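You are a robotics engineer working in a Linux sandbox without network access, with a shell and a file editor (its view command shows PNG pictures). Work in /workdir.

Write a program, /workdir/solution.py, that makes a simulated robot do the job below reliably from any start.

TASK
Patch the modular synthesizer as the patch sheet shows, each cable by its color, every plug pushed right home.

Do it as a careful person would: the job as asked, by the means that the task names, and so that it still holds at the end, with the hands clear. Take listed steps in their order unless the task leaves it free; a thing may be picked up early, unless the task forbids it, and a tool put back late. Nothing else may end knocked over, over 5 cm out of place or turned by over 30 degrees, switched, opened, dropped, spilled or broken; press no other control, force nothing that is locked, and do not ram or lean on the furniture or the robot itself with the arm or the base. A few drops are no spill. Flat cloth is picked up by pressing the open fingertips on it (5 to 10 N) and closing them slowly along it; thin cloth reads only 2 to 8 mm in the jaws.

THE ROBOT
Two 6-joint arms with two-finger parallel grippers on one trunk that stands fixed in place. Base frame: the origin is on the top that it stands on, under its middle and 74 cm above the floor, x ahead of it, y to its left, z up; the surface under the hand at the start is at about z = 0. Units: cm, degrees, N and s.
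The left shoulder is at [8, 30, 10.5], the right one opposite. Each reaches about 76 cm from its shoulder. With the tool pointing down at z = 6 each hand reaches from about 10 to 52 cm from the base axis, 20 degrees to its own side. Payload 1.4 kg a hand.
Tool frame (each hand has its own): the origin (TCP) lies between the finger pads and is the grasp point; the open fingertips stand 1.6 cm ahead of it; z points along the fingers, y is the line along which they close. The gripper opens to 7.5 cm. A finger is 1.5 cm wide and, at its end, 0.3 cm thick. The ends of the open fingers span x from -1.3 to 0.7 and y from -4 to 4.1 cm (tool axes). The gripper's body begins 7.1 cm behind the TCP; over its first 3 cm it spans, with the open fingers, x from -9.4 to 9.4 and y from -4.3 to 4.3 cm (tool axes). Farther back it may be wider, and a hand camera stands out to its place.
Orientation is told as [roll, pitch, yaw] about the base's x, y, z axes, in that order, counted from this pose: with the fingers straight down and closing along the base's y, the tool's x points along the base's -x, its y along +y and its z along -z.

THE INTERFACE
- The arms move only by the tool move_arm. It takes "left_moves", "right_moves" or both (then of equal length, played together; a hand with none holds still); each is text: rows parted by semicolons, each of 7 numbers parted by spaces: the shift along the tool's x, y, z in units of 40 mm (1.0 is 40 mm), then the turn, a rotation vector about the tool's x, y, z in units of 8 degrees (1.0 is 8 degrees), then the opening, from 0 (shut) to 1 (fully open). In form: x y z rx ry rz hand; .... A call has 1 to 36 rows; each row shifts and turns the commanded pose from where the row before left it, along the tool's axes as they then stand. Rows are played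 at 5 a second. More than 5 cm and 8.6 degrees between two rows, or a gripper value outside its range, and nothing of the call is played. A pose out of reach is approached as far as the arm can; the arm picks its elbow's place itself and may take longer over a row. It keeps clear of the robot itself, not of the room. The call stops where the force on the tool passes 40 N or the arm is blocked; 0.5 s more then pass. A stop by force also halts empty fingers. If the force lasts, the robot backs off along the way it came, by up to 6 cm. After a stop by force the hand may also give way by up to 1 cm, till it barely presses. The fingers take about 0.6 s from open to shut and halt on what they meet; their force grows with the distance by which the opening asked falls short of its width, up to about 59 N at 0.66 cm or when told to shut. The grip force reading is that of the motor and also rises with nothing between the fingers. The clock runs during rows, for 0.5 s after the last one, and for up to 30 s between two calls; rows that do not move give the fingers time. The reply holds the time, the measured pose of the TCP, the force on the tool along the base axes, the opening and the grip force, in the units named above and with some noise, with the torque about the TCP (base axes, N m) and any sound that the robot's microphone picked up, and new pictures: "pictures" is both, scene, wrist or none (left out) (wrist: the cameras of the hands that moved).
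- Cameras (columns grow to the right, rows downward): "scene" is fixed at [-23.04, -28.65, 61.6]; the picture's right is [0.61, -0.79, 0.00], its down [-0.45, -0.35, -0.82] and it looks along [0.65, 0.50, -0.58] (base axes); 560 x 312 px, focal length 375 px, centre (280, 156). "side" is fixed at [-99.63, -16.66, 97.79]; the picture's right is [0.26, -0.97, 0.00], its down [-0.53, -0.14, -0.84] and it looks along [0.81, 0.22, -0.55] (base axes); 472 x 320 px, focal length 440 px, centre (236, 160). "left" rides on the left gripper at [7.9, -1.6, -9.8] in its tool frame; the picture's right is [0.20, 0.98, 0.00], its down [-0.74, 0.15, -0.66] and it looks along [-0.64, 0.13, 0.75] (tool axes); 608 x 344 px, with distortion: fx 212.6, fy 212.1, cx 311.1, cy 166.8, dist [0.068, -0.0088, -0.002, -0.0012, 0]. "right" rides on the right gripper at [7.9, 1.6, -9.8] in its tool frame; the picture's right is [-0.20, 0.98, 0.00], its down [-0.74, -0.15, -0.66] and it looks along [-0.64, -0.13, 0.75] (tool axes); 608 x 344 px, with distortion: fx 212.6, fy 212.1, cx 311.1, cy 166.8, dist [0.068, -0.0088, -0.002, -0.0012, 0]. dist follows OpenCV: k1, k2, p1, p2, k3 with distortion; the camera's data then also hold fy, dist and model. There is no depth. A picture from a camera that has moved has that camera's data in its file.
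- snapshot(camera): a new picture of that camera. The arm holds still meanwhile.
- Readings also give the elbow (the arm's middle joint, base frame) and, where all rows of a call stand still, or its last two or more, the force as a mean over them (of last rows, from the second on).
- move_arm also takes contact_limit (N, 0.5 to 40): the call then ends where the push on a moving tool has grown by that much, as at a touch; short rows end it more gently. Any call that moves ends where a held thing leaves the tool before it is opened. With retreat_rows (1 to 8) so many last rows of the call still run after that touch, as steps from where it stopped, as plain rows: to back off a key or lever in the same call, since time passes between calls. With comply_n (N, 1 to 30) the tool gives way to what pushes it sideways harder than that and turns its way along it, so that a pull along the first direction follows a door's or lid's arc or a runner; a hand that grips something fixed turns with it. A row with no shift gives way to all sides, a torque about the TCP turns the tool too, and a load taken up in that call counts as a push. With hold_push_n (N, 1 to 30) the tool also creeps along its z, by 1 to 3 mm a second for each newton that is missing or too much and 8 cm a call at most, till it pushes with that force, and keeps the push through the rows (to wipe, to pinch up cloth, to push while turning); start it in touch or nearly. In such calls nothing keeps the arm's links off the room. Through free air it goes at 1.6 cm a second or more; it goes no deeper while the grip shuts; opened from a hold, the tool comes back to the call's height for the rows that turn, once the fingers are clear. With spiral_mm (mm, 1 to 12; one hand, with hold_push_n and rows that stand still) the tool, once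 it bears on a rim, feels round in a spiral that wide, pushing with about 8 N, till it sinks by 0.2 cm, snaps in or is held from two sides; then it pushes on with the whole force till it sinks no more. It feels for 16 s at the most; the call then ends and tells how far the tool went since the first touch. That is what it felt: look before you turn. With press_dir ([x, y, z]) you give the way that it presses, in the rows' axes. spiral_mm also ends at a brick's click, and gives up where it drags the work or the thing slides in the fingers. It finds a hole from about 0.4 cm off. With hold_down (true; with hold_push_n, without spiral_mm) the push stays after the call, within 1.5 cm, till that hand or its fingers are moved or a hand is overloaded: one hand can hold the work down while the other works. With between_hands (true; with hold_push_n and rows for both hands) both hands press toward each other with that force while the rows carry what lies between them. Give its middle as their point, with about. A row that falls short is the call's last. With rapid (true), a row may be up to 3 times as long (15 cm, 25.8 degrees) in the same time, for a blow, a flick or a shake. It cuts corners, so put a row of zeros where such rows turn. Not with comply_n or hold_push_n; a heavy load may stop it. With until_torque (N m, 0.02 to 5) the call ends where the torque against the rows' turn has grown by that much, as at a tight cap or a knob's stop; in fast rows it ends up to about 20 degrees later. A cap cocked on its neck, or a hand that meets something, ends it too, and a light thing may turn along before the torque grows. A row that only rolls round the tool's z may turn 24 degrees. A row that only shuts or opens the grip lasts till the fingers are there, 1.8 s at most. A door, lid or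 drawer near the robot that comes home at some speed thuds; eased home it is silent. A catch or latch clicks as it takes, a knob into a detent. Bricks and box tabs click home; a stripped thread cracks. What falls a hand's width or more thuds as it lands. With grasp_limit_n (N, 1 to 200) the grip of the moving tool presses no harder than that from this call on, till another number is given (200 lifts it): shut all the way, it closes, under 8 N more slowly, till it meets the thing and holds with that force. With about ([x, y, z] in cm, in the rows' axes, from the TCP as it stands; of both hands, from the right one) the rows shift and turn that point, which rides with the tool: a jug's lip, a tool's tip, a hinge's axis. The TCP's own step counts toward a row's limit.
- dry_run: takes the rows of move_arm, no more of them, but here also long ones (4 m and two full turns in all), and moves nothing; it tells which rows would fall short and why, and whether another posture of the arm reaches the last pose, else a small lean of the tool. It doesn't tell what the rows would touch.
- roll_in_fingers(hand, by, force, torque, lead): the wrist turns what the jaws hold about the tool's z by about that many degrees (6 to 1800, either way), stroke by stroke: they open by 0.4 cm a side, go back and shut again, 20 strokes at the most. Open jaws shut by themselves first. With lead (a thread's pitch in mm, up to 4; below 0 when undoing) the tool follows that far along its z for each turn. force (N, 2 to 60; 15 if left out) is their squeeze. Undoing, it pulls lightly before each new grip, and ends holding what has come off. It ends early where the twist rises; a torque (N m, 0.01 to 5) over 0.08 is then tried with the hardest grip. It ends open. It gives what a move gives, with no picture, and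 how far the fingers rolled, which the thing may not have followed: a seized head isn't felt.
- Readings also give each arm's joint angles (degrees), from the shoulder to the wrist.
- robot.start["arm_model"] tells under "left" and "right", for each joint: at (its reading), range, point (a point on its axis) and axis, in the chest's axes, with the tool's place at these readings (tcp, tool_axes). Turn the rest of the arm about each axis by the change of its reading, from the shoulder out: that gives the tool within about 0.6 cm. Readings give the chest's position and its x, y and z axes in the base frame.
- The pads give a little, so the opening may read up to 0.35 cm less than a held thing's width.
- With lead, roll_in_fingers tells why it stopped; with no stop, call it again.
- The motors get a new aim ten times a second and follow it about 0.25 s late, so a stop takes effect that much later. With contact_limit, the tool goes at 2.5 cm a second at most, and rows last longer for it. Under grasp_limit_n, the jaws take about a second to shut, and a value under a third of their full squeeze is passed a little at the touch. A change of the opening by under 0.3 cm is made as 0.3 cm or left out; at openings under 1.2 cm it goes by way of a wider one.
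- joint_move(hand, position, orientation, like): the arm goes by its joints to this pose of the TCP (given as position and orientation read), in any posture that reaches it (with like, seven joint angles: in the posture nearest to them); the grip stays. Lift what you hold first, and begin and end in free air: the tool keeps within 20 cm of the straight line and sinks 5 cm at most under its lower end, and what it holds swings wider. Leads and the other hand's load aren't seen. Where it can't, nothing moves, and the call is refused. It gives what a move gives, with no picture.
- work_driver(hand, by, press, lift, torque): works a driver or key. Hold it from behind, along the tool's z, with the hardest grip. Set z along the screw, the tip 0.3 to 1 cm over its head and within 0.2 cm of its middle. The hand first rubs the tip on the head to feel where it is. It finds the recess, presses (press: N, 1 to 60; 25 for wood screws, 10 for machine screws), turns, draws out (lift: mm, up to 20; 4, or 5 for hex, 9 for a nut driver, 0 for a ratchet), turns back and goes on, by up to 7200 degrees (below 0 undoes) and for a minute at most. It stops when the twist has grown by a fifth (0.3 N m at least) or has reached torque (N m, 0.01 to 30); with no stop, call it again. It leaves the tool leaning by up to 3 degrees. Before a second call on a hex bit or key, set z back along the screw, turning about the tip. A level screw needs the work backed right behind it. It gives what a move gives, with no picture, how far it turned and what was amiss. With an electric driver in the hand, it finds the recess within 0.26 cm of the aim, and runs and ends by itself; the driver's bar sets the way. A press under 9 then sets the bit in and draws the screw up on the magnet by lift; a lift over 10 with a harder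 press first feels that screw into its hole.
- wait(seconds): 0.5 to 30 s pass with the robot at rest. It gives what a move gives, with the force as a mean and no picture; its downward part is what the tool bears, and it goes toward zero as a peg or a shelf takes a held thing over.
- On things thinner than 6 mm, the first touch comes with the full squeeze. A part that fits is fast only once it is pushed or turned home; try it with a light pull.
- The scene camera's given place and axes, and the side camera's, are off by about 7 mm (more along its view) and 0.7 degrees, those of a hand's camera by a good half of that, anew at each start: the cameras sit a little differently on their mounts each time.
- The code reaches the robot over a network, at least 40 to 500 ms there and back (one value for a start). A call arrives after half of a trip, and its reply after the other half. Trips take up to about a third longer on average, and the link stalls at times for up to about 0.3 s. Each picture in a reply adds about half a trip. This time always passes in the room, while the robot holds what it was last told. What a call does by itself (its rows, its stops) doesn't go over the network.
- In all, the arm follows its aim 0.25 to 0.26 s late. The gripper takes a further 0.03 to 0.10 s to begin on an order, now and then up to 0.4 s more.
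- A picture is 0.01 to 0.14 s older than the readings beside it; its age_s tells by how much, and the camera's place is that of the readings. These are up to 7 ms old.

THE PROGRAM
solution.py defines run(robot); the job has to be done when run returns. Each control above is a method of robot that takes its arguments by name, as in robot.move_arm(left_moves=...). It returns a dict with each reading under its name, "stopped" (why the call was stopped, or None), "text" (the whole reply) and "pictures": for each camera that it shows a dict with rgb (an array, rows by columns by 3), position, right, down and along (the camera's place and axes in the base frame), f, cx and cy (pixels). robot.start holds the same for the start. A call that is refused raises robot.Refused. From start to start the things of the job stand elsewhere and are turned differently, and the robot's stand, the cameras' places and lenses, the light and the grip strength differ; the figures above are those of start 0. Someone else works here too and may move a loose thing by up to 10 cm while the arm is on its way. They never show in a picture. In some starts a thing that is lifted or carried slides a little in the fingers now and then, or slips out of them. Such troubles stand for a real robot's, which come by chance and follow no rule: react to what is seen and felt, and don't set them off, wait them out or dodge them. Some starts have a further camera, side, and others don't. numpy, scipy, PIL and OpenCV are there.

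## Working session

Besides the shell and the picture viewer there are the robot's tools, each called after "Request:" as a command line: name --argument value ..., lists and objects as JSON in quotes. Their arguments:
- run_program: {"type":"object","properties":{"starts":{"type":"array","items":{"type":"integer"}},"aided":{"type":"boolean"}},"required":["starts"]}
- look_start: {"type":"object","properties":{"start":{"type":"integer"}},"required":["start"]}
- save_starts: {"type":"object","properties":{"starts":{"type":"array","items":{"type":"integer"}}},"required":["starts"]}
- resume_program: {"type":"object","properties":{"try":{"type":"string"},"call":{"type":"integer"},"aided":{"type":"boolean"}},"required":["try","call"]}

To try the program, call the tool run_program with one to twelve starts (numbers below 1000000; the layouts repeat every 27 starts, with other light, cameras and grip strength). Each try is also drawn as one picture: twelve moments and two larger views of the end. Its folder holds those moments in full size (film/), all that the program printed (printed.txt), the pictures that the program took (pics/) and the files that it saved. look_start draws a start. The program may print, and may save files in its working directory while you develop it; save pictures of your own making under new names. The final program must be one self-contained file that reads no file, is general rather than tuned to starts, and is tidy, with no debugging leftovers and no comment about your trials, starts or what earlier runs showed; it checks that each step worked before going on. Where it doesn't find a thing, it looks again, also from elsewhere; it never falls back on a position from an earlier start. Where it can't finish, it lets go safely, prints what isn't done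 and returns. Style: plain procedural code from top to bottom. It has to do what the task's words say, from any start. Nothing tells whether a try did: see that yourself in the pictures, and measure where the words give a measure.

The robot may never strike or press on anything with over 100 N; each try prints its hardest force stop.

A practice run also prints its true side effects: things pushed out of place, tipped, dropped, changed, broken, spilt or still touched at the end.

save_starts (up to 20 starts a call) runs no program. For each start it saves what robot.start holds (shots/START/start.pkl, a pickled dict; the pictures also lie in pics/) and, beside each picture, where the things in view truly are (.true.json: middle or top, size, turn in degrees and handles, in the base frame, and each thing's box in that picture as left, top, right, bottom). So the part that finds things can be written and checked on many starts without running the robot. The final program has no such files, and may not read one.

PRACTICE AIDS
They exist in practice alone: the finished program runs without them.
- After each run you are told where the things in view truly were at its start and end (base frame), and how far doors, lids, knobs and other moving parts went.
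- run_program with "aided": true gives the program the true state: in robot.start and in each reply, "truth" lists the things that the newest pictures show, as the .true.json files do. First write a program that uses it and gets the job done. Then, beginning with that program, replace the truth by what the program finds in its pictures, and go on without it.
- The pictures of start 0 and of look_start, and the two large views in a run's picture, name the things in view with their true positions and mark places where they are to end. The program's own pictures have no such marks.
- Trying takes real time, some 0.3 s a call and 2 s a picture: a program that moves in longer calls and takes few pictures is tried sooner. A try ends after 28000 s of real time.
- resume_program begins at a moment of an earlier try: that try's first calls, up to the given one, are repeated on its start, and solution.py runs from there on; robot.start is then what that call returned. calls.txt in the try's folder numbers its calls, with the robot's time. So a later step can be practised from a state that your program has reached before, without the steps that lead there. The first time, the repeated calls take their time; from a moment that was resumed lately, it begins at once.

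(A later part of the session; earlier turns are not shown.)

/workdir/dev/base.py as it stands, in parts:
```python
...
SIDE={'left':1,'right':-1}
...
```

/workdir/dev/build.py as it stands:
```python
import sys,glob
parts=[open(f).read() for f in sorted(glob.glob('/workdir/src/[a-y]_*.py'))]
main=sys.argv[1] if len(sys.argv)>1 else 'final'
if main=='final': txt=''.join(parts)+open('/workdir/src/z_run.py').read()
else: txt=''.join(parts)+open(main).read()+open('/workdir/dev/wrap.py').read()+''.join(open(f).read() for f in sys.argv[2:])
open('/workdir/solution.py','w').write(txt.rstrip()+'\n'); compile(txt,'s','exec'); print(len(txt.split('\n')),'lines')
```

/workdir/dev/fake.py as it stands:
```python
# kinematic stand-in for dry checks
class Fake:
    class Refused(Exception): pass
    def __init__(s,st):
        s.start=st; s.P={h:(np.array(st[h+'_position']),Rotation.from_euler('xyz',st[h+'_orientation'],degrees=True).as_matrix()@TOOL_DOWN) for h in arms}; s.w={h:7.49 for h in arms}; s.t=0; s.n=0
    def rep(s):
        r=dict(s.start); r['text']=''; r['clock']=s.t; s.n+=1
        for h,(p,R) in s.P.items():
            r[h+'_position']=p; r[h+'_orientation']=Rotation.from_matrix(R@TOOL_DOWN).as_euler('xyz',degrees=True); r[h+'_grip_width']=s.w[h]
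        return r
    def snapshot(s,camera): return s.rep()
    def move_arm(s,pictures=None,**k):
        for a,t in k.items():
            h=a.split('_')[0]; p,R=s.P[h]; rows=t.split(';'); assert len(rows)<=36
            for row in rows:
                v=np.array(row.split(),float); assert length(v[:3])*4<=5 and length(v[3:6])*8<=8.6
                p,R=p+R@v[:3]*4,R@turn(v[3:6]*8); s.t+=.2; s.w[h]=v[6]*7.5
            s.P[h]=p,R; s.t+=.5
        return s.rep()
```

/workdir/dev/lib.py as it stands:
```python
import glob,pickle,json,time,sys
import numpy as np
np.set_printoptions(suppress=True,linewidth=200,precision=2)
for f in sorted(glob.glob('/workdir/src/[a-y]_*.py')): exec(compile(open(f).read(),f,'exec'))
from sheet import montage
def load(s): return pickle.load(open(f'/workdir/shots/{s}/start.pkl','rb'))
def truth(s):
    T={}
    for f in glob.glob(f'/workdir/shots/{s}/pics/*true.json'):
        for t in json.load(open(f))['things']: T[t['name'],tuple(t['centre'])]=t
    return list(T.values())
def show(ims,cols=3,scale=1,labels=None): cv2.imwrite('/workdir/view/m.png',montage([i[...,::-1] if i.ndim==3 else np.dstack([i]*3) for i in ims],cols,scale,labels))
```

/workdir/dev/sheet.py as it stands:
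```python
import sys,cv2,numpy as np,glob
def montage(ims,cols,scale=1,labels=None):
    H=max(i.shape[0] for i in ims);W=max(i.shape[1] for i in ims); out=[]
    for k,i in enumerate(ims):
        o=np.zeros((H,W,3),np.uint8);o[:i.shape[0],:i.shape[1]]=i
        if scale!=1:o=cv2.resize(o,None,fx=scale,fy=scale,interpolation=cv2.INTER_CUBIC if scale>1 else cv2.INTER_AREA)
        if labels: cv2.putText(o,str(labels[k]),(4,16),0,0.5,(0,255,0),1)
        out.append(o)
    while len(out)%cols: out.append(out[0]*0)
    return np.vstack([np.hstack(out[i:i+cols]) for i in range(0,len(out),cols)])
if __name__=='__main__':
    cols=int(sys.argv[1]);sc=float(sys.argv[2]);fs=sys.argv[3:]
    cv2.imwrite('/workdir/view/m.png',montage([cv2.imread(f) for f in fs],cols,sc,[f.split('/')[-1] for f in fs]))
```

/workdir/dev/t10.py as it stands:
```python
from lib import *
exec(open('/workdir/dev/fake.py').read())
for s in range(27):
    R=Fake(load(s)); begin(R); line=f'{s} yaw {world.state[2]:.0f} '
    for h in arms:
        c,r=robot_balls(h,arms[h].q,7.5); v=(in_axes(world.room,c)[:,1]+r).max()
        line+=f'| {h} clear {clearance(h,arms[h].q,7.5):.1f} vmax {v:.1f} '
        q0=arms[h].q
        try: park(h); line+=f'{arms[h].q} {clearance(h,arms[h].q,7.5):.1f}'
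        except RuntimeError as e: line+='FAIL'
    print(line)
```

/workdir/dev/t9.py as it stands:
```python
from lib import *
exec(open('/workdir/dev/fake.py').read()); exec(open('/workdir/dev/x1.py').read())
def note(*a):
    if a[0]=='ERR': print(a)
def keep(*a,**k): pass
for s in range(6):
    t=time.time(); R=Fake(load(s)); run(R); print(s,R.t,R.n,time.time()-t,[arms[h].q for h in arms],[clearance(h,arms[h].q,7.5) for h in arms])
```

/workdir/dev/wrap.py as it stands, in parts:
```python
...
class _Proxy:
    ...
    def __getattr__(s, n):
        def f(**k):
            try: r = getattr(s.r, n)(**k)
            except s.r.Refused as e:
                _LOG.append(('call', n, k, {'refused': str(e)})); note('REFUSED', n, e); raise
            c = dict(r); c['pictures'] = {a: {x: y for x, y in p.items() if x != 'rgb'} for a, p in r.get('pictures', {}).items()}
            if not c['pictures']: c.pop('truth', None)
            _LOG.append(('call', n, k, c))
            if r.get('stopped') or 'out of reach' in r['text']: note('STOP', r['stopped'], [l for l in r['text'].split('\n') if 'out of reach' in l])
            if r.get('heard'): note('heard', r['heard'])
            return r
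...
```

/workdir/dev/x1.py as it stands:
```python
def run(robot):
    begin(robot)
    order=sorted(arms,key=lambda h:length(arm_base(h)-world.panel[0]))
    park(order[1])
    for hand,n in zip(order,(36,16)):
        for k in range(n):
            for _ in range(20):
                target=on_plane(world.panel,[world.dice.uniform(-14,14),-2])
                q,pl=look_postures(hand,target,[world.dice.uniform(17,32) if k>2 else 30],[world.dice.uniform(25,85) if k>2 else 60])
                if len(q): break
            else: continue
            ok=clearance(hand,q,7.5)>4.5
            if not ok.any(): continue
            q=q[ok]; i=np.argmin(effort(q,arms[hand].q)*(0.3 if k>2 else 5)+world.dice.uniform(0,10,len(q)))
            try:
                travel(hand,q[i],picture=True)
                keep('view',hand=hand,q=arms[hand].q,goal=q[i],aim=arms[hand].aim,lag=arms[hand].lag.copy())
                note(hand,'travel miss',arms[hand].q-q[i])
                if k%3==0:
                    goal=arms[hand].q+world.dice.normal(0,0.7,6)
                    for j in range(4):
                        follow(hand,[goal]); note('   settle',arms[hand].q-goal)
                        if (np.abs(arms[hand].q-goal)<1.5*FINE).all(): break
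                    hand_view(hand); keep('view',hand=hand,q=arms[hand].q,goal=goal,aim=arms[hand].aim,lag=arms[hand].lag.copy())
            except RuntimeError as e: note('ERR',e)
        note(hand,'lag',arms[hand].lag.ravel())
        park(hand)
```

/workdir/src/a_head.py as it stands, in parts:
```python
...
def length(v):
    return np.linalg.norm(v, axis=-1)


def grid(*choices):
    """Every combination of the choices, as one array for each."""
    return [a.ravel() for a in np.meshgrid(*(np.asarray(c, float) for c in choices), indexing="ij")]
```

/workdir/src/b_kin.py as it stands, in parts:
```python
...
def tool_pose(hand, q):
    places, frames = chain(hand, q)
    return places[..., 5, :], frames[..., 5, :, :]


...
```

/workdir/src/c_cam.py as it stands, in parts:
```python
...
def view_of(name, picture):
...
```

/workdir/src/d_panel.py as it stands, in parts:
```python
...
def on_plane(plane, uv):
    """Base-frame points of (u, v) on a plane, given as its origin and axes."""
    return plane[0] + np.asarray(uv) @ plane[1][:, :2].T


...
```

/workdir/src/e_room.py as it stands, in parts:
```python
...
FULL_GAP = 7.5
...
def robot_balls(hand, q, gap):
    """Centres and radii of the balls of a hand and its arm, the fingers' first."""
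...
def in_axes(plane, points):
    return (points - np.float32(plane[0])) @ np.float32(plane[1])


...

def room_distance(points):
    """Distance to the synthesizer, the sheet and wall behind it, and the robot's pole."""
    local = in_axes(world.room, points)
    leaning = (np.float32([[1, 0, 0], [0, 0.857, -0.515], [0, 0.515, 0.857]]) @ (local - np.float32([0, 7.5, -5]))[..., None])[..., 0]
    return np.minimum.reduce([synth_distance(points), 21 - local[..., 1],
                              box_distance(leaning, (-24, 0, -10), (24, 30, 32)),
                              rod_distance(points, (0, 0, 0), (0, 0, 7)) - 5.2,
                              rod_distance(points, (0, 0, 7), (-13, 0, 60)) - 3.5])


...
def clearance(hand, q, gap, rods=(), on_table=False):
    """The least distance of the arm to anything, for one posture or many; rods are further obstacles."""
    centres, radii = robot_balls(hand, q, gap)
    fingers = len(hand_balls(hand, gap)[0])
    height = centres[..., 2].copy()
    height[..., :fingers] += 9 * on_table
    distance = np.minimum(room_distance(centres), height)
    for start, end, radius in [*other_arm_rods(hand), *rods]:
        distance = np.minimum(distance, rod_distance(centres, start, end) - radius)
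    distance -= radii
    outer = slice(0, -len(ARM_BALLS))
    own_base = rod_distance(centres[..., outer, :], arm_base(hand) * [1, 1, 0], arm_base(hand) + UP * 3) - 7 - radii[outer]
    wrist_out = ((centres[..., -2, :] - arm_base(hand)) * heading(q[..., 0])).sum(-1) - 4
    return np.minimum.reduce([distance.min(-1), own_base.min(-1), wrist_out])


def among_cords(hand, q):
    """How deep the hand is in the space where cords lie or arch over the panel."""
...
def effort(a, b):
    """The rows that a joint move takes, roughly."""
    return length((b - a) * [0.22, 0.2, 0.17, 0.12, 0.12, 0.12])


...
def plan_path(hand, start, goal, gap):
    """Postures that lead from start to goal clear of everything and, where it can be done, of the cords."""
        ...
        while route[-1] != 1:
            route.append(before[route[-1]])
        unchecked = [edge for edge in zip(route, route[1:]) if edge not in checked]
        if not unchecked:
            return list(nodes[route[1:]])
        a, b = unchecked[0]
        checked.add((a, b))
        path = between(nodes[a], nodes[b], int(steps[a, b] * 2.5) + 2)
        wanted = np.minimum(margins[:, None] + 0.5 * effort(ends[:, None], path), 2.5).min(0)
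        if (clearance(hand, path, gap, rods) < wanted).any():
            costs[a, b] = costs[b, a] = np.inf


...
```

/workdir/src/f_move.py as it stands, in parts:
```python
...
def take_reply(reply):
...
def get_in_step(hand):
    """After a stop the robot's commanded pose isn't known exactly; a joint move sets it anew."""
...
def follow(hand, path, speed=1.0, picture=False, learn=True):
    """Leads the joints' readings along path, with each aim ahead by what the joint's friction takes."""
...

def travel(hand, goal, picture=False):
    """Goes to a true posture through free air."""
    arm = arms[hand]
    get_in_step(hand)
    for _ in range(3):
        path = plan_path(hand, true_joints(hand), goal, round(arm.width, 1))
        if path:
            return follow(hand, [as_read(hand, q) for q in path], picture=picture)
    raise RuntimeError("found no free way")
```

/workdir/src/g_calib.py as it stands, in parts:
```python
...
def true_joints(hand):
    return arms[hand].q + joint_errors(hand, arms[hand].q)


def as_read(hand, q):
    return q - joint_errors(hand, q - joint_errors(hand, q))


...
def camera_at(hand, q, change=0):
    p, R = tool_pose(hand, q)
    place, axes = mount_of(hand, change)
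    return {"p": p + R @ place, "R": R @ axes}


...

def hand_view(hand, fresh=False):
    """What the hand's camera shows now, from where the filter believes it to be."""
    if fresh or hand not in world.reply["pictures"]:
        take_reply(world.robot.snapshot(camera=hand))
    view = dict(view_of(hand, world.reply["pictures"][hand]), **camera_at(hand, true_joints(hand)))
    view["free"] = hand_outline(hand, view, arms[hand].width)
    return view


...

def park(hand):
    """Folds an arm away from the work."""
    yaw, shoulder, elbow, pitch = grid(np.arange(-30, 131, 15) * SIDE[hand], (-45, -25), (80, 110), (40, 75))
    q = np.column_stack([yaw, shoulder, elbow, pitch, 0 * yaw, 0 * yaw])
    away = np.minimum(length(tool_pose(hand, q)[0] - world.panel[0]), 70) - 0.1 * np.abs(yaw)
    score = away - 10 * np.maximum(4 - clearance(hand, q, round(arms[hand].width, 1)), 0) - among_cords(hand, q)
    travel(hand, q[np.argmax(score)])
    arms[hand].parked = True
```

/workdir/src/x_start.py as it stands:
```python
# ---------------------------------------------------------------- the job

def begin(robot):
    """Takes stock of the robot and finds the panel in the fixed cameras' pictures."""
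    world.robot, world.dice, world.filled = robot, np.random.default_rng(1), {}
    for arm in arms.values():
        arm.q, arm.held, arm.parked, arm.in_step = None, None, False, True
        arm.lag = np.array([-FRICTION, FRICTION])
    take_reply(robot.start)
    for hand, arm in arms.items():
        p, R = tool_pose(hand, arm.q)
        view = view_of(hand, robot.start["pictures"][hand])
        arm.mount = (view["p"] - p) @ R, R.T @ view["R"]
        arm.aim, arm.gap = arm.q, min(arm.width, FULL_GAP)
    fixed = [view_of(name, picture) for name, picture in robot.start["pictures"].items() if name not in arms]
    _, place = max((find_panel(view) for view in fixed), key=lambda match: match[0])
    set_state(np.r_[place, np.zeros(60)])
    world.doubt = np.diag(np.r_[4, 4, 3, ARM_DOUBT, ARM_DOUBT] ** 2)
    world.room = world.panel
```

```bash
cd /workdir && python3 - <<'E'
s=open('/workdir/src/e_room.py').read()
s=s.replace('def room_distance(points):','def room_distance(points, wall):').replace('21 - local[..., 1]','wall - local[..., 1]').replace('room_distance(centres), height','room_distance(centres, arms[hand].wall), height')
s=s.replace('margins[:, None] + 0.5 * effort','margins[:, None] + 0.3 * effort')
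open('/workdir/src/e_room.py','w').write(s)
s=open('/workdir/src/x_start.py').read()
s=s.replace('''    world.room = world.panel
''','''    world.room = world.panel
    for hand, arm in arms.items():
        centres, radii = robot_balls(hand, arm.q, FULL_GAP)
        arm.wall = max(21.0, float((in_axes(world.room, centres)[:, 1] + radii).max()))
''')
open('/workdir/src/x_start.py','w').write(s)
s=open('/workdir/src/g_calib.py').read()
a=s.index('def park(hand)')
s=s[:a]+'''def park(hand):
    """Folds an arm away from the work."""
    yaw, shoulder, elbow, pitch = grid(np.arange(-75, 136, 15) * SIDE[hand], (-45, -25), (70, 90, 110), (40, 80))
    q = np.column_stack([yaw, shoulder, elbow, pitch, 0 * yaw, 0 * yaw])
    front = on_plane(world.panel, (0, -15))
    away = np.minimum(length((tool_pose(hand, q)[0] - front)[:, :2]), 60) - 0.4 * effort(q, arms[hand].q)
    score = away - 10 * np.maximum(4 - clearance(hand, q, round(arms[hand].width, 1)), 0) - among_cords(hand, q)
    travel(hand, q[np.argsort(-score)[:60]])
    arms[hand].parked = True


'''
open('/workdir/src/g_calib.py','w').write(s)
s=open('/workdir/src/f_move.py').read()
a=s.index('def travel(')
s=s[:a]+'''def travel(hand, goals, picture=False):
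    """Goes through free air to the first of the true postures that there is a way to, and returns its index."""
    get_in_step(hand)
    for index, goal in enumerate(goals):
        path = plan_path(hand, true_joints(hand), goal, round(arms[hand].width, 1))
        if path:
            follow(hand, [as_read(hand, q) for q in path], picture=picture)
            return index
    raise RuntimeError("found no free way")


'''
open('/workdir/src/f_move.py','w').write(s)
s=open('/workdir/dev/x1.py').read()
s=s.replace('travel(hand,q[i],','travel(hand,[q[i]],')
open('/workdir/dev/x1.py','w').write(s)
E
cd dev; time python3 t10.py | cut -c1-150
```

```text
0 yaw -135 | left clear 7.7 vmax -3.9 [135.4 -26.3  91.   38.7  -1.3   1.2] 13.1| right clear -0.0 vmax 23.6 [ 15.4 -26.3 109.   81.3   1.3  -1.2] 5.1
1 yaw -39 | left clear -1.1 vmax 25.9 [-15.4 -26.3 111.   81.3  -1.3   1.2] 4.9| right clear 10.7 vmax -8.9 [-120.4  -26.3   91.    38.7    1.3   -1.2
2 yaw -84 | left clear 0.6 vmax 20.4 [ 15.4 -26.3  69.   38.7  -1.3   1.2] 5.8| right clear 5.4 vmax 14.4 [-135.4  -26.3   91.    38.7    1.3   -1.2] 
3 yaw -42 | left clear -0.0 vmax 26.5 [-15.4 -26.3 109.   81.3  -1.3   1.2] 4.9| right clear 7.2 vmax -3.5 [-135.4  -26.3   91.    38.7    1.3   -1.2]
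4 yaw -141 | left clear 12.3 vmax -31.9 [135.4 -26.3  89.   38.7   1.3  -1.2] 12.6| right clear -0.0 vmax 28.4 [ 15.4 -26.3 109.   81.3   1.3  -1.2] 4
5 yaw -90 | left clear 5.3 vmax 4.5 [ 75.4 -26.3  91.   38.7  -1.3   1.2] 13.0| right clear 10.2 vmax 4.6 [-60.4 -26.3  91.   38.7   1.3  -1.2] 12.8
6 yaw -45 | left clear -0.0 vmax 25.4 [-15.4 -26.3 109.   81.3  -1.3   1.2] 5.1| right clear 10.7 vmax -32.5 [-135.4   -26.3    89.     38.7     0.09 
7 yaw -90 | left clear 9.0 vmax 4.5 [ 60.4 -26.3  91.   38.7  -1.3   1.2] 12.8| right clear 7.0 vmax 4.7 [-75.4 -26.3  91.   38.7   1.3  -1.2] 13.0
8 yaw -99 | left clear 9.9 vmax 1.1 [ 45.4 -26.3  91.   38.7  -1.3   1.2] 13.1| right clear 5.8 vmax 10.5 [-90.4 -26.3  91.   38.7   1.3  -1.2] 13.1
9 yaw -45 | left clear -0.0 vmax 22.5 [-15.4 -26.3 109.   81.3  -1.3   1.2] 5.2| right clear 8.6 vmax -5.1 [-135.4  -26.3   91.    38.7    1.3   -1.2]
10 yaw -90 | left clear 10.0 vmax 7.5 [ 15.4 -26.3  69.   81.3  -1.3   1.2] 4.6| right clear 5.8 vmax 7.7 [-135.4  -26.3   91.    38.7    1.3   -1.2] 
11 yaw -135 | left clear 8.2 vmax -4.4 [135.4 -26.3  91.   38.7  -1.3   1.2] 13.1| right clear -0.0 vmax 23.1 [ 15.4 -26.3 109.   81.3   1.3  -1.2] 5.
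12 yaw -48 | left clear -0.0 vmax 22.9 [ 90.4 -23.7  91.   78.7  -1.3  -1.2] 5.0| right clear 9.0 vmax -5.0 [-135.4  -26.3   91.    38.7    1.3   -1.2
13 yaw -45 | left clear -0.0 vmax 27.4 [-15.4 -26.3 109.   81.3  -1.3   1.2] 5.1| right clear 10.6 vmax -30.5 [-135.4   -26.3    89.     38.7     0.04
14 yaw -42 | left clear -0.0 vmax 24.6 [-15.4 -26.3 109.   81.3  -1.3   1.2] 5.0| right clear 8.7 vmax -5.5 [-120.4   -26.3    91.     38.7     1.3   
15 yaw -48 | left clear 0.9 vmax 20.1 [-15.4 -26.3 109.   81.3  -1.3   1.2] 5.5| right clear 8.6 vmax -4.6 [-135.4  -26.3   91.    38.7    1.3   -1.2]
16 yaw -45 | left clear -0.0 vmax 25.4 [-15.4 -26.3 109.   81.3  -1.3   1.2] 5.2| right clear 10.7 vmax -32.5 [-135.4  -26.3   89.    38.7   -1.3    1
17 yaw -51 | left clear 0.6 vmax 20.4 [ 30.4 -23.7  69.   81.3  -1.3   1.2] 3.9| right clear 9.1 vmax -5.0 [-120.4  -26.3   91.    38.7    1.3   -1.2]
18 yaw -90 | left clear 10.1 vmax 5.4 [ 45.4 -26.3  91.   38.7  -1.3   1.2] 13.1| right clear 6.1 vmax 5.6 [-90.4 -26.3  91.   38.7   1.3  -1.2] 13.1
19 yaw -48 | left clear -0.0 vmax 21.9 [ 90.4 -23.7 111.   78.7  -1.3  -1.2] 5.0| right clear 9.7 vmax -6.0 [-120.4  -26.3   91.    38.7    1.3   -1.2
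20 yaw -87 | left clear 9.9 vmax 7.5 [ 15.4 -26.3  69.   81.3  -1.3   1.2] 4.6| right clear 6.4 vmax 4.5 [-135.4  -26.3   91.    38.7    1.3   -1.2] 1
21 yaw -87 | left clear 5.2 vmax 6.0 [ 75.4 -26.3  91.   38.7  -1.3   1.2] 13.0| right clear 10.7 vmax 3.1 [-60.4 -26.3  69.   38.7   1.3  -1.2] 5.8
22 yaw -45 | left clear -0.0 vmax 22.4 [-15.4 -26.3 109.   81.3  -1.3   1.2] 5.1| right clear 8.7 vmax -5.1 [-135.4  -26.3   91.    38.7    1.3   -1.2
23 yaw -135 | left clear 11.2 vmax -34.9 [135.4 -26.3  89.   38.7   1.3  -1.2] 12.6| right clear -0.0 vmax 23.0 [ 15.4 -26.3 109.   81.3   1.3  -1.2] 
24 yaw -132 | left clear 12.1 vmax -30.7 [135.4  -26.3   89.    38.7   -0.07  -1.2 ] 12.6| right clear -0.0 vmax 25.9 [-105.4  -23.7  111.    78.7   -
25 yaw -90 | left clear 9.9 vmax 9.0 [  0.4 -26.3  69.   81.3  -1.3   1.2] 4.6| right clear 5.6 vmax 9.2 [-135.4  -26.3   91.    38.7    1.3   -1.2] 1
26 yaw -45 | left clear -0.0 vmax 23.8 [105.4 -23.7  91.   78.7  -1.3  -1.2] 7.3| right clear 9.7 vmax -6.5 [-120.4  -26.3   91.    38.7    1.3   -1.2
real	0m18.103s
user	0m18.181s
sys	0m0.078s
```

```bash
cd /workdir && sed -i 's/grid(np.arange(-75, 136, 15) \* SIDE\[hand\], (-45, -25), (70, 90, 110), (40, 80))/grid(np.arange(-75, 91, 15) * SIDE[hand], (-45, -25), (80, 95, 110), (55, 80))/' src/g_calib.py && cd dev && python3 t10.py | cut -c1-170 | head -8 && python3 t9.py && cd .. && python3 dev/build.py dev/x1.py
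```

```text
0 yaw -135 | left clear 7.7 vmax -3.9 [ 90.4 -26.3  96.   53.7  -1.3   1.2] 13.4| right clear -0.0 vmax 23.6 [ 15.4 -26.3 109.   81.3   1.3  -1.2] 5.1
1 yaw -39 | left clear -1.1 vmax 25.9 [-15.4 -26.3 111.   81.3  -1.3   1.2] 4.9| right clear 10.7 vmax -8.9 [-90.4 -26.3  96.   53.7   1.3  -1.2] 13.4
2 yaw -84 | left clear 0.6 vmax 20.4 [ 15.4 -26.3  81.   53.7  -1.3   1.2] 9.9| right clear 5.4 vmax 14.4 [-90.4 -26.3  96.   53.7   1.3  -1.2] 13.4
3 yaw -42 | left clear -0.0 vmax 26.5 [-15.4 -26.3 109.   81.3  -1.3   1.2] 4.9| right clear 7.2 vmax -3.5 [-90.4 -26.3  96.   53.7   1.3  -1.2] 13.4
4 yaw -141 | left clear 12.3 vmax -31.9 [ 90.4 -26.3  94.   53.7   1.3  -1.2] 13.0| right clear -0.0 vmax 28.4 [ 15.4 -26.3 109.   81.3   1.3  -1.2] 4.8
5 yaw -90 | left clear 5.3 vmax 4.5 [ 90.4 -26.3  81.   53.7  -1.3   1.2] 9.9| right clear 10.2 vmax 4.6 [-60.4 -26.3  96.   53.7   1.3  -1.2] 13.3
6 yaw -45 | left clear -0.0 vmax 25.4 [-15.4 -26.3 109.   81.3  -1.3   1.2] 5.1| right clear 10.7 vmax -32.5 [-90.4  -26.3   94.    53.7    0.09   1.2 ] 13.0
7 yaw -90 | left clear 9.0 vmax 4.5 [ 75.4 -26.3  81.   53.7  -1.3   1.2] 9.9| right clear 7.0 vmax 4.7 [-75.4 -26.3  96.   53.7   1.3  -1.2] 13.4
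0 157.49999999999974 75 0.9340932369232178 [array([ 90., -25.,  95.,  55.,   0.,  -0.]), array([ 15., -25., 110.,  80.,   0.,   0.])] [np.float64(13.726278305053711), np.float64(4.829468727111816)]
1 156.09999999999977 73 0.9932675361633301 [array([-15., -25., 110.,  80.,   0.,  -0.]), array([-90., -25.,  95.,  55.,  -0.,  -0.])] [np.float64(5.286535263061523), np.float64(13.726072311401367)]
2 178.89999999999876 73 0.95359206199646 [array([ 15., -25.,  80.,  55.,  -0.,  -0.]), array([-90., -25.,  95.,  55.,   0.,  -0.])] [np.float64(10.424097509793846), np.float64(13.725631713867188)]
3 147.60000000000016 72 0.8881630897521973 [array([-15., -25., 110.,  80.,  -0.,   0.]), array([-90., -25.,  95.,  55.,  -0.,   0.])] [np.float64(4.622117042541504), np.float64(13.725566864013672)]
4 164.0999999999994 75 0.9263122081756592 [array([ 90., -25.,  95.,  55.,  -0.,  -0.]), array([ 15., -25., 110.,  80.,   0.,   0.])] [np.float64(13.7264404296875), np.float64(4.616120338439941)]
5 163.99999999999943 74 0.9728832244873047 [array([ 90., -25.,  80.,  55.,  -0.,   0.]), array([-60., -25.,  95.,  55.,   0.,  -0.])] [np.float64(10.424434674318462), np.float64(13.725576400756836)]
831 lines
```

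Request:
run_program --starts '[0,1,5,7]' --aided true

```text
start 0: the program crashed; ended at 7 s after 7 calls; force stops 0; side effects: none; picture: runs/021_start0/film.png
truly, at the start (base frame, cm): yellow patch cable middle [48.5, 31.9, 0.3]; yellow plug middle [39.9, 37.4, 0.6], turned -134.0 degrees; yellow plug middle [37.3, 34.7, 0.6], turned -134.0 degrees; red patch cable middle [64.0, 45.8, 0.3]; red plug middle [55.4, 53.1, 0.6], turned -120.0 degrees; red plug middle [53.4, 49.8, 0.6], turned -120.0 degrees; green patch cable middle [57.5, 38.7, 0.3]; green plug middle [47.2, 46.2, 0.6], turned -118.0 degrees; green plug middle [45.4, 42.9, 0.6], turned -118.0 degrees; blue patch cable middle [15.9, 3.4, 0.3]; blue plug middle [8.2, 11.8, 0.6], turned -127.0 degrees; blue plug middle [5.9, 8.7, 0.6], turned -127.0 degrees; white patch cable middle [23.8, 13.5, 0.3]; white plug middle [14.4, 19.9, 0.6], turned -115.0 degrees; white plug middle [12.8, 16.4, 0.6], turned -115.0 degrees; modular synthesizer middle [41.3, 10.8, 3.2], turned -135.0 degrees
truly, at the end (base frame, cm): yellow patch cable middle [48.5, 31.9, 0.3]; yellow plug middle [39.9, 37.4, 0.6], turned -134.0 degrees; yellow plug middle [37.3, 34.7, 0.6], turned -134.0 degrees; red patch cable middle [64.0, 45.8, 0.3]; red plug middle [55.4, 53.1, 0.6], turned -120.0 degrees; red plug middle [53.4, 49.8, 0.6], turned -120.0 degrees; green patch cable middle [57.5, 38.7, 0.3]; green plug middle [47.2, 46.2, 0.6], turned -118.0 degrees; green plug middle [45.4, 42.9, 0.6], turned -118.0 degrees; blue patch cable middle [15.9, 3.4, 0.3]; blue plug middle [8.2, 11.8, 0.6], turned -127.0 degrees; blue plug middle [5.9, 8.7, 0.6], turned -127.0 degrees; white patch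 cable middle [23.8, 13.5, 0.3]; white plug middle [14.4, 19.9, 0.6], turned -115.0 degrees; white plug middle [12.8, 16.4, 0.6], turned -115.0 degrees; modular synthesizer middle [41.3, 10.8, 3.2], turned -135.0 degrees
Traceback (most recent call last):
  File "solution.py", line 827, in run
    try: _run(_Proxy(robot))
         ~~~~^^^^^^^^^^^^^^^
  File "solution.py", line 795, in run
    hand_view(hand); keep('view',hand=hand,q=arms[hand].q,goal=goal,aim=arms[hand].aim,lag=arms[hand].lag.copy())
    ~~~~~~~~~^^^^^^
  File "solution.py", line 711, in hand_view
    take_reply(world.robot.snapshot(camera=hand))
    ~~~~~~~~~~^^^^^^^^^^^^^^^^^^^^^^^^^^^^^^^^^^^
  File "solution.py", line 513, in take_reply
    R = Rotation.from_euler("xyz", reply[f"{hand}_orientation"], degrees=True).as_matrix() @ TOOL_DOWN
                                   ~~~~~^^^^^^^^^^^^^^^^^^^^^^^
KeyError: 'left_orientation'

During handling of the above exception, another exception occurred:

Traceback (most recent call last):
  File "solution.py", line 829, in run
    note(_tb.format_exc()); print(_tb.format_exc()[-600:])
    ~~~~^^^^^^^^^^^^^^^^^^
  File "solution.py", line 807, in note
    print(f'[{sum(1 for e in _LOG if e[0] == "call")} t{world.reply["clock"]:.0f}]', *a, file=_OUT[0], flush=True)
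                                                        ~~~~~~~~~~~^^^^^^^^^
KeyError: 'clock'

start 1: the program crashed; ended at 10 s after 7 calls; force stops 0; side effects: none; picture: runs/021_start1/film.png
truly, at the start (base frame, cm): yellow patch cable middle [26.5, -0.1, 0.3]; yellow plug middle [20.2, -7.6, 0.6], turned -55.0 degrees; yellow plug middle [22.4, -10.7, 0.6], turned -55.0 degrees; red patch cable middle [23.9, 24.1, 0.3]; red plug middle [13.5, 19.7, 0.6], turned -57.0 degrees; red plug middle [15.5, 16.5, 0.6], turned -57.0 degrees; green patch cable middle [19.3, -2.0, 0.3]; green plug middle [10.0, -10.0, 0.6], turned -53.0 degrees; green plug middle [12.3, -13.0, 0.6], turned -53.0 degrees; blue patch cable middle [46.9, -31.0, 0.3]; blue plug middle [41.4, -41.0, 0.6], turned -19.0 degrees; blue plug middle [45.0, -42.2, 0.6], turned -19.0 degrees; white patch cable middle [65.8, -22.9, 0.3]; white plug middle [58.8, -32.0, 0.6], turned -22.0 degrees; white plug middle [62.3, -33.4, 0.6], turned -22.0 degrees; modular synthesizer middle [46.5, -9.4, 3.2], turned -39.0 degrees
truly, at the end (base frame, cm): yellow patch cable middle [26.5, -0.1, 0.3]; yellow plug middle [20.2, -7.6, 0.6], turned -55.0 degrees; yellow plug middle [22.4, -10.7, 0.6], turned -55.0 degrees; red patch cable middle [23.9, 24.1, 0.3]; red plug middle [13.5, 19.7, 0.6], turned -57.0 degrees; red plug middle [15.5, 16.5, 0.6], turned -57.0 degrees; green patch cable middle [19.3, -2.0, 0.3]; green plug middle [10.0, -10.0, 0.6], turned -53.0 degrees; green plug middle [12.3, -13.0, 0.6], turned -53.0 degrees; blue patch cable middle [46.9, -31.0, 0.3]; blue plug middle [41.4, -41.0, 0.6], turned -19.0 degrees; blue plug middle [45.0, -42.2, 0.6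], turned -19.0 degrees; white patch cable middle [65.8, -22.9, 0.3]; white plug middle [58.8, -32.0, 0.6], turned -22.0 degrees; white plug middle [62.3, -33.4, 0.6], turned -22.0 degrees; modular synthesizer middle [46.5, -9.4, 3.2], turned -39.0 degrees
Traceback (most recent call last):
  File "solution.py", line 827, in run
    try: _run(_Proxy(robot))
         ~~~~^^^^^^^^^^^^^^^
  File "solution.py", line 795, in run
    hand_view(hand); keep('view',hand=hand,q=arms[hand].q,goal=goal,aim=arms[hand].aim,lag=arms[hand].lag.copy())
    ~~~~~~~~~^^^^^^
  File "solution.py", line 711, in hand_view
    take_reply(world.robot.snapshot(camera=hand))
    ~~~~~~~~~~^^^^^^^^^^^^^^^^^^^^^^^^^^^^^^^^^^^
  File "solution.py", line 513, in take_reply
    R = Rotation.from_euler("xyz", reply[f"{hand}_orientation"], degrees=True).as_matrix() @ TOOL_DOWN
                                   ~~~~~^^^^^^^^^^^^^^^^^^^^^^^
KeyError: 'left_orientation'

During handling of the above exception, another exception occurred:

Traceback (most recent call last):
  File "solution.py", line 829, in run
    note(_tb.format_exc()); print(_tb.format_exc()[-600:])
    ~~~~^^^^^^^^^^^^^^^^^^
  File "solution.py", line 807, in note
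    print(f'[{sum(1 for e in _LOG if e[0] == "call")} t{world.reply["clock"]:.0f}]', *a, file=_OUT[0], flush=True)
                                                        ~~~~~~~~~~~^^^^^^^^^
KeyError: 'clock'

start 5: the program crashed; ended at 11 s after 7 calls; force stops 0; side effects: none; picture: runs/021_start5/film.png
truly, at the start (base frame, cm): yellow patch cable middle [31.2, 25.2, 0.3]; yellow plug middle [20.1, 22.3, 0.6], turned -58.0 degrees; yellow plug middle [22.1, 19.1, 0.6], turned -58.0 degrees; red patch cable middle [36.6, 43.5, 0.3]; red plug middle [25.3, 43.8, 0.6], turned -82.0 degrees; red plug middle [25.8, 40.0, 0.6], turned -82.0 degrees; green patch cable middle [46.0, 23.5, 0.3]; green plug middle [33.6, 24.9, 0.6], turned -95.0 degrees; green plug middle [33.3, 21.1, 0.6], turned -95.0 degrees; blue patch cable middle [52.5, -29.5, 0.3]; blue plug middle [41.4, -32.0, 0.6], turned -67.0 degrees; blue plug middle [42.9, -35.5, 0.6], turned -67.0 degrees; white patch cable middle [36.1, -17.3, 0.3]; white plug middle [25.7, -12.7, 0.6], turned -80.0 degrees; white plug middle [26.4, -16.4, 0.6], turned -80.0 degrees; modular synthesizer middle [49.9, 1.1, 3.2], turned -91.0 degrees
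truly, at the end (base frame, cm): yellow patch cable middle [31.2, 25.2, 0.3]; yellow plug middle [20.1, 22.3, 0.6], turned -58.0 degrees; yellow plug middle [22.1, 19.1, 0.6], turned -58.0 degrees; red patch cable middle [36.6, 43.5, 0.3]; red plug middle [25.3, 43.8, 0.6], turned -82.0 degrees; red plug middle [25.8, 40.0, 0.6], turned -82.0 degrees; green patch cable middle [46.0, 23.5, 0.3]; green plug middle [33.6, 24.9, 0.6], turned -95.0 degrees; green plug middle [33.3, 21.1, 0.6], turned -95.0 degrees; blue patch cable middle [52.5, -29.5, 0.3]; blue plug middle [41.4, -32.0, 0.6], turned -67.0 degrees; blue plug middle [42.9, -35.5, 0.6], turned -67.0 degrees; white patch cable middle [36.1, -17.3, 0.3]; white plug middle [25.7, -12.7, 0.6], turned -80.0 degrees; white plug middle [26.4, -16.4, 0.6], turned -80.0 degrees; modular synthesizer middle [49.9, 1.1, 3.2], turned -91.0 degrees
Traceback (most recent call last):
  File "solution.py", line 827, in run
    try: _run(_Proxy(robot))
         ~~~~^^^^^^^^^^^^^^^
  File "solution.py", line 795, in run
    hand_view(hand); keep('view',hand=hand,q=arms[hand].q,goal=goal,aim=arms[hand].aim,lag=arms[hand].lag.copy())
    ~~~~~~~~~^^^^^^
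  File "solution.py", line 711, in hand_view
    take_reply(world.robot.snapshot(camera=hand))
    ~~~~~~~~~~^^^^^^^^^^^^^^^^^^^^^^^^^^^^^^^^^^^
  File "solution.py", line 513, in take_reply
    R = Rotation.from_euler("xyz", reply[f"{hand}_orientation"], degrees=True).as_matrix() @ TOOL_DOWN
                                   ~~~~~^^^^^^^^^^^^^^^^^^^^^^^
KeyError: 'left_orientation'

During handling of the above exception, another exception occurred:

Traceback (most recent call last):
  File "solution.py", line 829, in run
    note(_tb.format_exc()); print(_tb.format_exc()[-600:])
    ~~~~^^^^^^^^^^^^^^^^^^
  File "solution.py", line 807, in note
    print(f'[{sum(1 for e in _LOG if e[0] == "call")} t{world.reply["clock"]:.0f}]', *a, file=_OUT[0], flush=True)
                                                        ~~~~~~~~~~~^^^^^^^^^
KeyError: 'clock'

start 7: the program crashed; ended at 11 s after 7 calls; force stops 0; side effects: none; picture: runs/021_start7/film.png
truly, at the start (base frame, cm): yellow patch cable middle [41.4, 20.0, 0.3]; yellow plug middle [31.0, 20.7, 0.6], turned -102.0 degrees; yellow plug middle [30.3, 17.0, 0.6], turned -102.0 degrees; red patch cable middle [32.0, 40.8, 0.3]; red plug middle [20.7, 40.9, 0.6], turned -81.0 degrees; red plug middle [21.3, 37.2, 0.6], turned -81.0 degrees; green patch cable middle [29.9, 29.5, 0.3]; green plug middle [17.8, 25.1, 0.6], turned -61.0 degrees; green plug middle [19.7, 21.7, 0.6], turned -61.0 degrees; blue patch cable middle [54.8, -36.5, 0.3]; blue plug middle [44.1, -32.9, 0.6], turned -99.0 degrees; blue plug middle [43.5, -36.6, 0.6], turned -99.0 degrees; white patch cable middle [42.3, -22.8, 0.3]; white plug middle [33.9, -17.0, 0.6], turned -68.0 degrees; white plug middle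 [35.3, -20.5, 0.6], turned -68.0 degrees; modular synthesizer middle [49.2, -1.4, 3.2], turned -91.0 degrees
truly, at the end (base frame, cm): yellow patch cable middle [41.4, 20.0, 0.3]; yellow plug middle [31.0, 20.7, 0.6], turned -102.0 degrees; yellow plug middle [30.3, 17.0, 0.6], turned -102.0 degrees; red patch cable middle [32.0, 40.8, 0.3]; red plug middle [20.7, 40.9, 0.6], turned -81.0 degrees; red plug middle [21.3, 37.2, 0.6], turned -81.0 degrees; green patch cable middle [29.9, 29.5, 0.3]; green plug middle [17.8, 25.1, 0.6], turned -61.0 degrees; green plug middle [19.7, 21.7, 0.6], turned -61.0 degrees; blue patch cable middle [54.8, -36.5, 0.3]; blue plug middle [44.1, -32.9, 0.6], turned -99.0 degrees; blue plug middle [43.5, -36.6, 0.6], turned -99.0 degrees; white patch cable middle [42.3, -22.8, 0.3]; white plug middle [33.9, -17.0, 0.6], turned -68.0 degrees; white plug middle [35.3, -20.5, 0.6], turned -68.0 degrees; modular synthesizer middle [49.2, -1.4, 3.2], turned -91.0 degrees
Traceback (most recent call last):
  File "solution.py", line 827, in run
    try: _run(_Proxy(robot))
         ~~~~^^^^^^^^^^^^^^^
  File "solution.py", line 795, in run
    hand_view(hand); keep('view',hand=hand,q=arms[hand].q,goal=goal,aim=arms[hand].aim,lag=arms[hand].lag.copy())
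    ~~~~~~~~~^^^^^^
  File "solution.py", line 711, in hand_view
    take_reply(world.robot.snapshot(camera=hand))
    ~~~~~~~~~~^^^^^^^^^^^^^^^^^^^^^^^^^^^^^^^^^^^
  File "solution.py", line 513, in take_reply
    R = Rotation.from_euler("xyz", reply[f"{hand}_orientation"], degrees=True).as_matrix() @ TOOL_DOWN
                                   ~~~~~^^^^^^^^^^^^^^^^^^^^^^^
KeyError: 'left_orientation'

During handling of the above exception, another exception occurred:

Traceback (most recent call last):
  File "solution.py", line 829, in run
    note(_tb.format_exc()); print(_tb.format_exc()[-600:])
    ~~~~^^^^^^^^^^^^^^^^^^
  File "solution.py", line 807, in note
    print(f'[{sum(1 for e in _LOG if e[0] == "call")} t{world.reply["clock"]:.0f}]', *a, file=_OUT[0], flush=True)
                                                        ~~~~~~~~~~~^^^^^^^^^
KeyError: 'clock'
```

```bash
cd /workdir && python3 - <<'E'
s=open('/workdir/src/g_calib.py').read()
s=s.replace('''def hand_view(hand, fresh=False):
    """What the hand's camera shows now, from where the filter believes it to be."""
    if fresh or hand not in world.reply["pictures"]:
        take_reply(world.robot.snapshot(camera=hand))
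    view = dict(view_of(hand, world.reply["pictures"][hand]), **camera_at(hand, true_joints(hand)))
''','''def snapshot(name):
    return view_of(name, world.robot.snapshot(camera=name)["pictures"][name])


def hand_view(hand):
    """What the hand's camera shows now, from where the filter believes it to be."""
    picture = world.reply["pictures"].get(hand)
    view = dict(view_of(hand, picture) if picture else snapshot(hand), **camera_at(hand, true_joints(hand)))
''')
open('/workdir/src/g_calib.py','w').write(s)
s=open('/workdir/dev/fake.py').read()
s=s.replace("def snapshot(s,camera): return s.rep()","def snapshot(s,camera): return {'pictures':s.start['pictures']}")
open('/workdir/dev/fake.py','w').write(s)
s=open('/workdir/dev/wrap.py').read()
s=s.replace("print(_tb.format_exc()[-600:])","print('CRASH', _tb.format_exc()[-150:])").replace("'out of reach' in r['text']:","'out of reach' in r.get('text',''):")
open('/workdir/dev/wrap.py','w').write(s)
E
python3 -c "
import pickle
L=pickle.load(open('/workdir/runs/017_start5/log.pkl','rb'))
print([ (r.keys()) for t,c,r in L if 'clock' not in r][:1])
print([ (r['pictures'].keys()) for t,c,r in L if 'clock' in r][:3])"; cat runs/021_start0/notes.txt; cd dev && python3 t9.py | head -1 && cd .. && python3 dev/build.py dev/x1.py
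```

```text
[]
[dict_keys(['left']), dict_keys(['left']), dict_keys(['left'])]
[2 t3] left travel miss [-0.13 -0.6   0.58  0.03 -0.08  0.18]
[3 t4]    settle [-0.1  -0.02  1.03 -0.55  0.29 -0.34]
[4 t5]    settle [-0.05  0.17 -0.69 -0.35 -0.04  0.11]
[5 t6]    settle [ 0.12  0.14 -0.19  0.06 -0.23  0.25]
[6 t6]    settle [-0.16  0.12 -0.18  0.45  0.   -0.11]
0 157.49999999999974 75 1.104679822921753 [array([ 90., -25.,  95.,  55.,   0.,  -0.]), array([ 15., -25., 110.,  80.,   0.,   0.])] [np.float64(13.726278305053711), np.float64(4.829468727111816)]
834 lines
```

Request:
run_program --starts '[0,1,5]' --aided true

```text
start 0: the program ran to its end; ended at 204 s after 143 calls; force stops 0; side effects: none; picture: runs/022_start0/film.png
truly, at the start (base frame, cm): yellow patch cable middle [48.5, 31.9, 0.3]; yellow plug middle [39.9, 37.4, 0.6], turned -134.0 degrees; yellow plug middle [37.3, 34.7, 0.6], turned -134.0 degrees; red patch cable middle [64.0, 45.8, 0.3]; red plug middle [55.4, 53.1, 0.6], turned -120.0 degrees; red plug middle [53.4, 49.8, 0.6], turned -120.0 degrees; green patch cable middle [57.5, 38.7, 0.3]; green plug middle [47.2, 46.2, 0.6], turned -118.0 degrees; green plug middle [45.4, 42.9, 0.6], turned -118.0 degrees; blue patch cable middle [15.9, 3.4, 0.3]; blue plug middle [8.2, 11.8, 0.6], turned -127.0 degrees; blue plug middle [5.9, 8.7, 0.6], turned -127.0 degrees; white patch cable middle [23.8, 13.5, 0.3]; white plug middle [14.4, 19.9, 0.6], turned -115.0 degrees; white plug middle [12.8, 16.4, 0.6], turned -115.0 degrees; modular synthesizer middle [41.3, 10.8, 3.2], turned -135.0 degrees
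truly, at the end (base frame, cm): yellow patch cable middle [48.5, 31.9, 0.3]; yellow plug middle [39.9, 37.4, 0.6], turned -134.0 degrees; yellow plug middle [37.3, 34.7, 0.6], turned -134.0 degrees; red patch cable middle [64.0, 45.8, 0.3]; red plug middle [55.4, 53.1, 0.6], turned -120.0 degrees; red plug middle [53.4, 49.8, 0.6], turned -120.0 degrees; green patch cable middle [57.5, 38.7, 0.3]; green plug middle [47.2, 46.2, 0.6], turned -118.0 degrees; green plug middle [45.4, 42.9, 0.6], turned -118.0 degrees; blue patch cable middle [15.9, 3.4, 0.3]; blue plug middle [8.2, 11.8, 0.6], turned -127.0 degrees; blue plug middle [5.9, 8.7, 0.6], turned -127.0 degrees; white patch cable middle [23.8, 13.5, 0.3]; white plug middle [14.4, 19.9, 0.6], turned -115.0 degrees; white plug middle [12.8, 16.4, 0.6], turned -115.0 degrees; modular synthesizer middle [41.3, 10.8, 3.2], turned -135.0 degrees
cpu 2 calls 143

start 1: the program ran to its end; ended at 271 s after 145 calls; force stops 0; side effects: none; picture: runs/022_start1/film.png
truly, at the start (base frame, cm): yellow patch cable middle [26.5, -0.1, 0.3]; yellow plug middle [20.2, -7.6, 0.6], turned -55.0 degrees; yellow plug middle [22.4, -10.7, 0.6], turned -55.0 degrees; red patch cable middle [23.9, 24.1, 0.3]; red plug middle [13.5, 19.7, 0.6], turned -57.0 degrees; red plug middle [15.5, 16.5, 0.6], turned -57.0 degrees; green patch cable middle [19.3, -2.0, 0.3]; green plug middle [10.0, -10.0, 0.6], turned -53.0 degrees; green plug middle [12.3, -13.0, 0.6], turned -53.0 degrees; blue patch cable middle [46.9, -31.0, 0.3]; blue plug middle [41.4, -41.0, 0.6], turned -19.0 degrees; blue plug middle [45.0, -42.2, 0.6], turned -19.0 degrees; white patch cable middle [65.8, -22.9, 0.3]; white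 plug middle [58.8, -32.0, 0.6], turned -22.0 degrees; white plug middle [62.3, -33.4, 0.6], turned -22.0 degrees; modular synthesizer middle [46.5, -9.4, 3.2], turned -39.0 degrees
truly, at the end (base frame, cm): yellow patch cable middle [26.5, -0.1, 0.3]; yellow plug middle [20.2, -7.6, 0.6], turned -55.0 degrees; yellow plug middle [22.4, -10.7, 0.6], turned -55.0 degrees; red patch cable middle [23.9, 24.1, 0.3]; red plug middle [13.5, 19.7, 0.6], turned -57.0 degrees; red plug middle [15.5, 16.5, 0.6], turned -57.0 degrees; green patch cable middle [19.3, -2.0, 0.3]; green plug middle [10.0, -10.0, 0.6], turned -53.0 degrees; green plug middle [12.3, -13.0, 0.6], turned -53.0 degrees; blue patch cable middle [46.9, -31.0, 0.3]; blue plug middle [41.4, -41.0, 0.6], turned -19.0 degrees; blue plug middle [45.0, -42.2, 0.6], turned -19.0 degrees; white patch cable middle [65.8, -22.9, 0.3]; white plug middle [58.8, -32.0, 0.6], turned -22.0 degrees; white plug middle [62.3, -33.4, 0.6], turned -22.0 degrees
cpu 2 calls 145

start 5: the program ran to its end; ended at 265 s after 145 calls; force stops 0; side effects: none; picture: runs/022_start5/film.png
truly, at the start (base frame, cm): yellow patch cable middle [31.2, 25.2, 0.3]; yellow plug middle [20.1, 22.3, 0.6], turned -58.0 degrees; yellow plug middle [22.1, 19.1, 0.6], turned -58.0 degrees; red patch cable middle [36.6, 43.5, 0.3]; red plug middle [25.3, 43.8, 0.6], turned -82.0 degrees; red plug middle [25.8, 40.0, 0.6], turned -82.0 degrees; green patch cable middle [46.0, 23.5, 0.3]; green plug middle [33.6, 24.9, 0.6], turned -95.0 degrees; green plug middle [33.3, 21.1, 0.6], turned -95.0 degrees; blue patch cable middle [52.5, -29.5, 0.3]; blue plug middle [41.4, -32.0, 0.6], turned -67.0 degrees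; blue plug middle [42.9, -35.5, 0.6], turned -67.0 degrees; white patch cable middle [36.1, -17.3, 0.3]; white plug middle [25.7, -12.7, 0.6], turned -80.0 degrees; white plug middle [26.4, -16.4, 0.6], turned -80.0 degrees; modular synthesizer middle [49.9, 1.1, 3.2], turned -91.0 degrees
truly, at the end (base frame, cm): yellow patch cable middle [31.2, 25.2, 0.3]; yellow plug middle [20.1, 22.3, 0.6], turned -58.0 degrees; yellow plug middle [22.1, 19.1, 0.6], turned -58.0 degrees; red patch cable middle [36.6, 43.5, 0.3]; red plug middle [25.3, 43.8, 0.6], turned -82.0 degrees; red plug middle [25.8, 40.0, 0.6], turned -82.0 degrees; green patch cable middle [46.0, 23.5, 0.3]; green plug middle [33.6, 24.9, 0.6], turned -95.0 degrees; green plug middle [33.3, 21.1, 0.6], turned -95.0 degrees; blue patch cable middle [52.5, -29.5, 0.3]; blue plug middle [41.4, -32.0, 0.6], turned -67.0 degrees; blue plug middle [42.9, -35.5, 0.6], turned -67.0 degrees; white patch cable middle [36.1, -17.3, 0.3]; white plug middle [25.7, -12.7, 0.6], turned -80.0 degrees; white plug middle [26.4, -16.4, 0.6], turned -80.0 degrees
cpu 2 calls 145
```

```bash
cd /workdir; grep -c . runs/022_start*/notes.txt; grep -h -E "STOP|ERR|lag" runs/022_start*/notes.txt; head -32 runs/022_start1/notes.txt; ls runs/022_start1/pics | head -5; python3 dev/sheet.py 6 0.5 $(ls runs/022_start1/pics/*.png | awk 'NR%2==0' | head -36)
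```

```text
runs/022_start0/notes.txt:124
runs/022_start1/notes.txt:126
runs/022_start5/notes.txt:126
[96 t140] left lag [-0.17 -1.41 -0.95 -1.63 -0.89 -1.01  0.6   0.96  1.06  1.24  1.43  1.08]
[142 t200] right lag [-0.42 -0.96 -0.97 -1.84 -1.37 -1.25  0.15  0.59  1.14  1.39  0.64  0.87]
[97 t182] right lag [ 0.19 -1.18 -1.72 -1.76 -1.14 -1.2   0.49  1.64  0.95  0.82  1.09  1.77]
[144 t268] left lag [-0.68 -1.99 -1.04 -1.56 -1.22 -0.98  0.46  1.43  1.01  1.29  1.29  0.82]
[97 t177] left lag [-0.02 -1.81 -1.6  -1.74 -0.8  -1.56  0.31  1.54  0.86  1.38  0.92  1.14]
[144 t259] right lag [-0.57 -1.94 -0.67 -0.91 -1.32 -0.91  0.13  1.17  0.43  1.13  0.93  1.31]
[2 t5] right travel miss [-0.33  0.87 -0.4   0.57  0.07 -0.32]
[3 t6]    settle [-0.19 -0.07  0.25  0.04 -0.23 -0.05]
[4 t8]    settle [-0.14  0.03  0.21  0.18  0.49 -0.57]
[5 t8]    settle [ 0.15  0.12 -0.29 -0.03 -0.35  0.02]
[6 t10]    settle [-0.12 -0.38  0.46 -0.64 -0.01  0.63]
[8 t12] right travel miss [ 0.23  0.06 -0.18 -0.62 -0.12  0.2 ]
[9 t13] right travel miss [ 0.11 -0.33 -0.41  0.33  0.11 -0.15]
[10 t17] right travel miss [-0.09  0.02  0.18  0.65 -0.26  0.24]
[11 t18]    settle [-0.03  0.1  -0.47  0.3   0.32 -0.3 ]
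[12 t20]    settle [ 0.14 -0.03  0.22 -0.53  0.09  0.61]
[13 t21]    settle [ 0.1  -0.06  0.47 -0.09 -0.06  0.01]
[14 t22]    settle [ 0.05  0.13  0.16  0.29 -0.02 -0.1 ]
[16 t27] right travel miss [-0.01 -0.19  0.08 -0.06  0.36  0.08]
[17 t32] right travel miss [ 0.   -0.36 -0.08 -0.35 -0.34 -0.67]
[18 t36] right travel miss [ 0.07 -0.14  0.23  0.65  0.28 -0.06]
[19 t37]    settle [ 0.02 -0.1   0.16 -0.04 -0.04 -0.37]
[20 t38]    settle [0.03 0.06 0.3  0.17 0.09 0.37]
[21 t40]    settle [-0.06  0.04 -0.11 -0.26  0.18 -0.34]
[22 t41]    settle [ 0.28 -0.21 -0.06 -0.28 -0.04  0.29]
[24 t46] right travel miss [-0.07  0.65 -0.55  0.12  0.01 -0.34]
[25 t48] right travel miss [-0.41  0.12 -0.08 -0.17 -0.21 -0.25]
[26 t52] right travel miss [-0.02 -0.31  0.   -0.02  0.48  0.38]
[27 t54]    settle [-0.    0.12 -0.44  0.17 -0.11 -0.34]
[28 t55]    settle [-0.02  0.05  0.41  0.11  0.05  0.42]
[29 t56]    settle [-0.01 -0.11  0.3  -0.09  0.17  0.14]
[30 t57]    settle [ 0.05 -0.1   0.07 -0.15 -0.18 -0.09]
[32 t59] right travel miss [-0.16 -0.2  -0.13  0.66 -0.42 -0.13]
[33 t62] right travel miss [ 0.2  -0.47  0.29 -0.83 -0.21  0.17]
[34 t64] right travel miss [-0.18 -0.08  0.71 -0.46 -0.52 -0.73]
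[35 t66]    settle [-0.27  0.12  0.1  -0.06  0.16  0.55]
[36 t67]    settle [-0.13  0.09 -0.48  0.91 -0.23 -0.32]
[37 t68]    settle [-0.06 -0.56 -0.16 -0.15  0.2  -0.37]
000_left.json
000_left.png
000_right.json
000_right.png
000_scene.json
```

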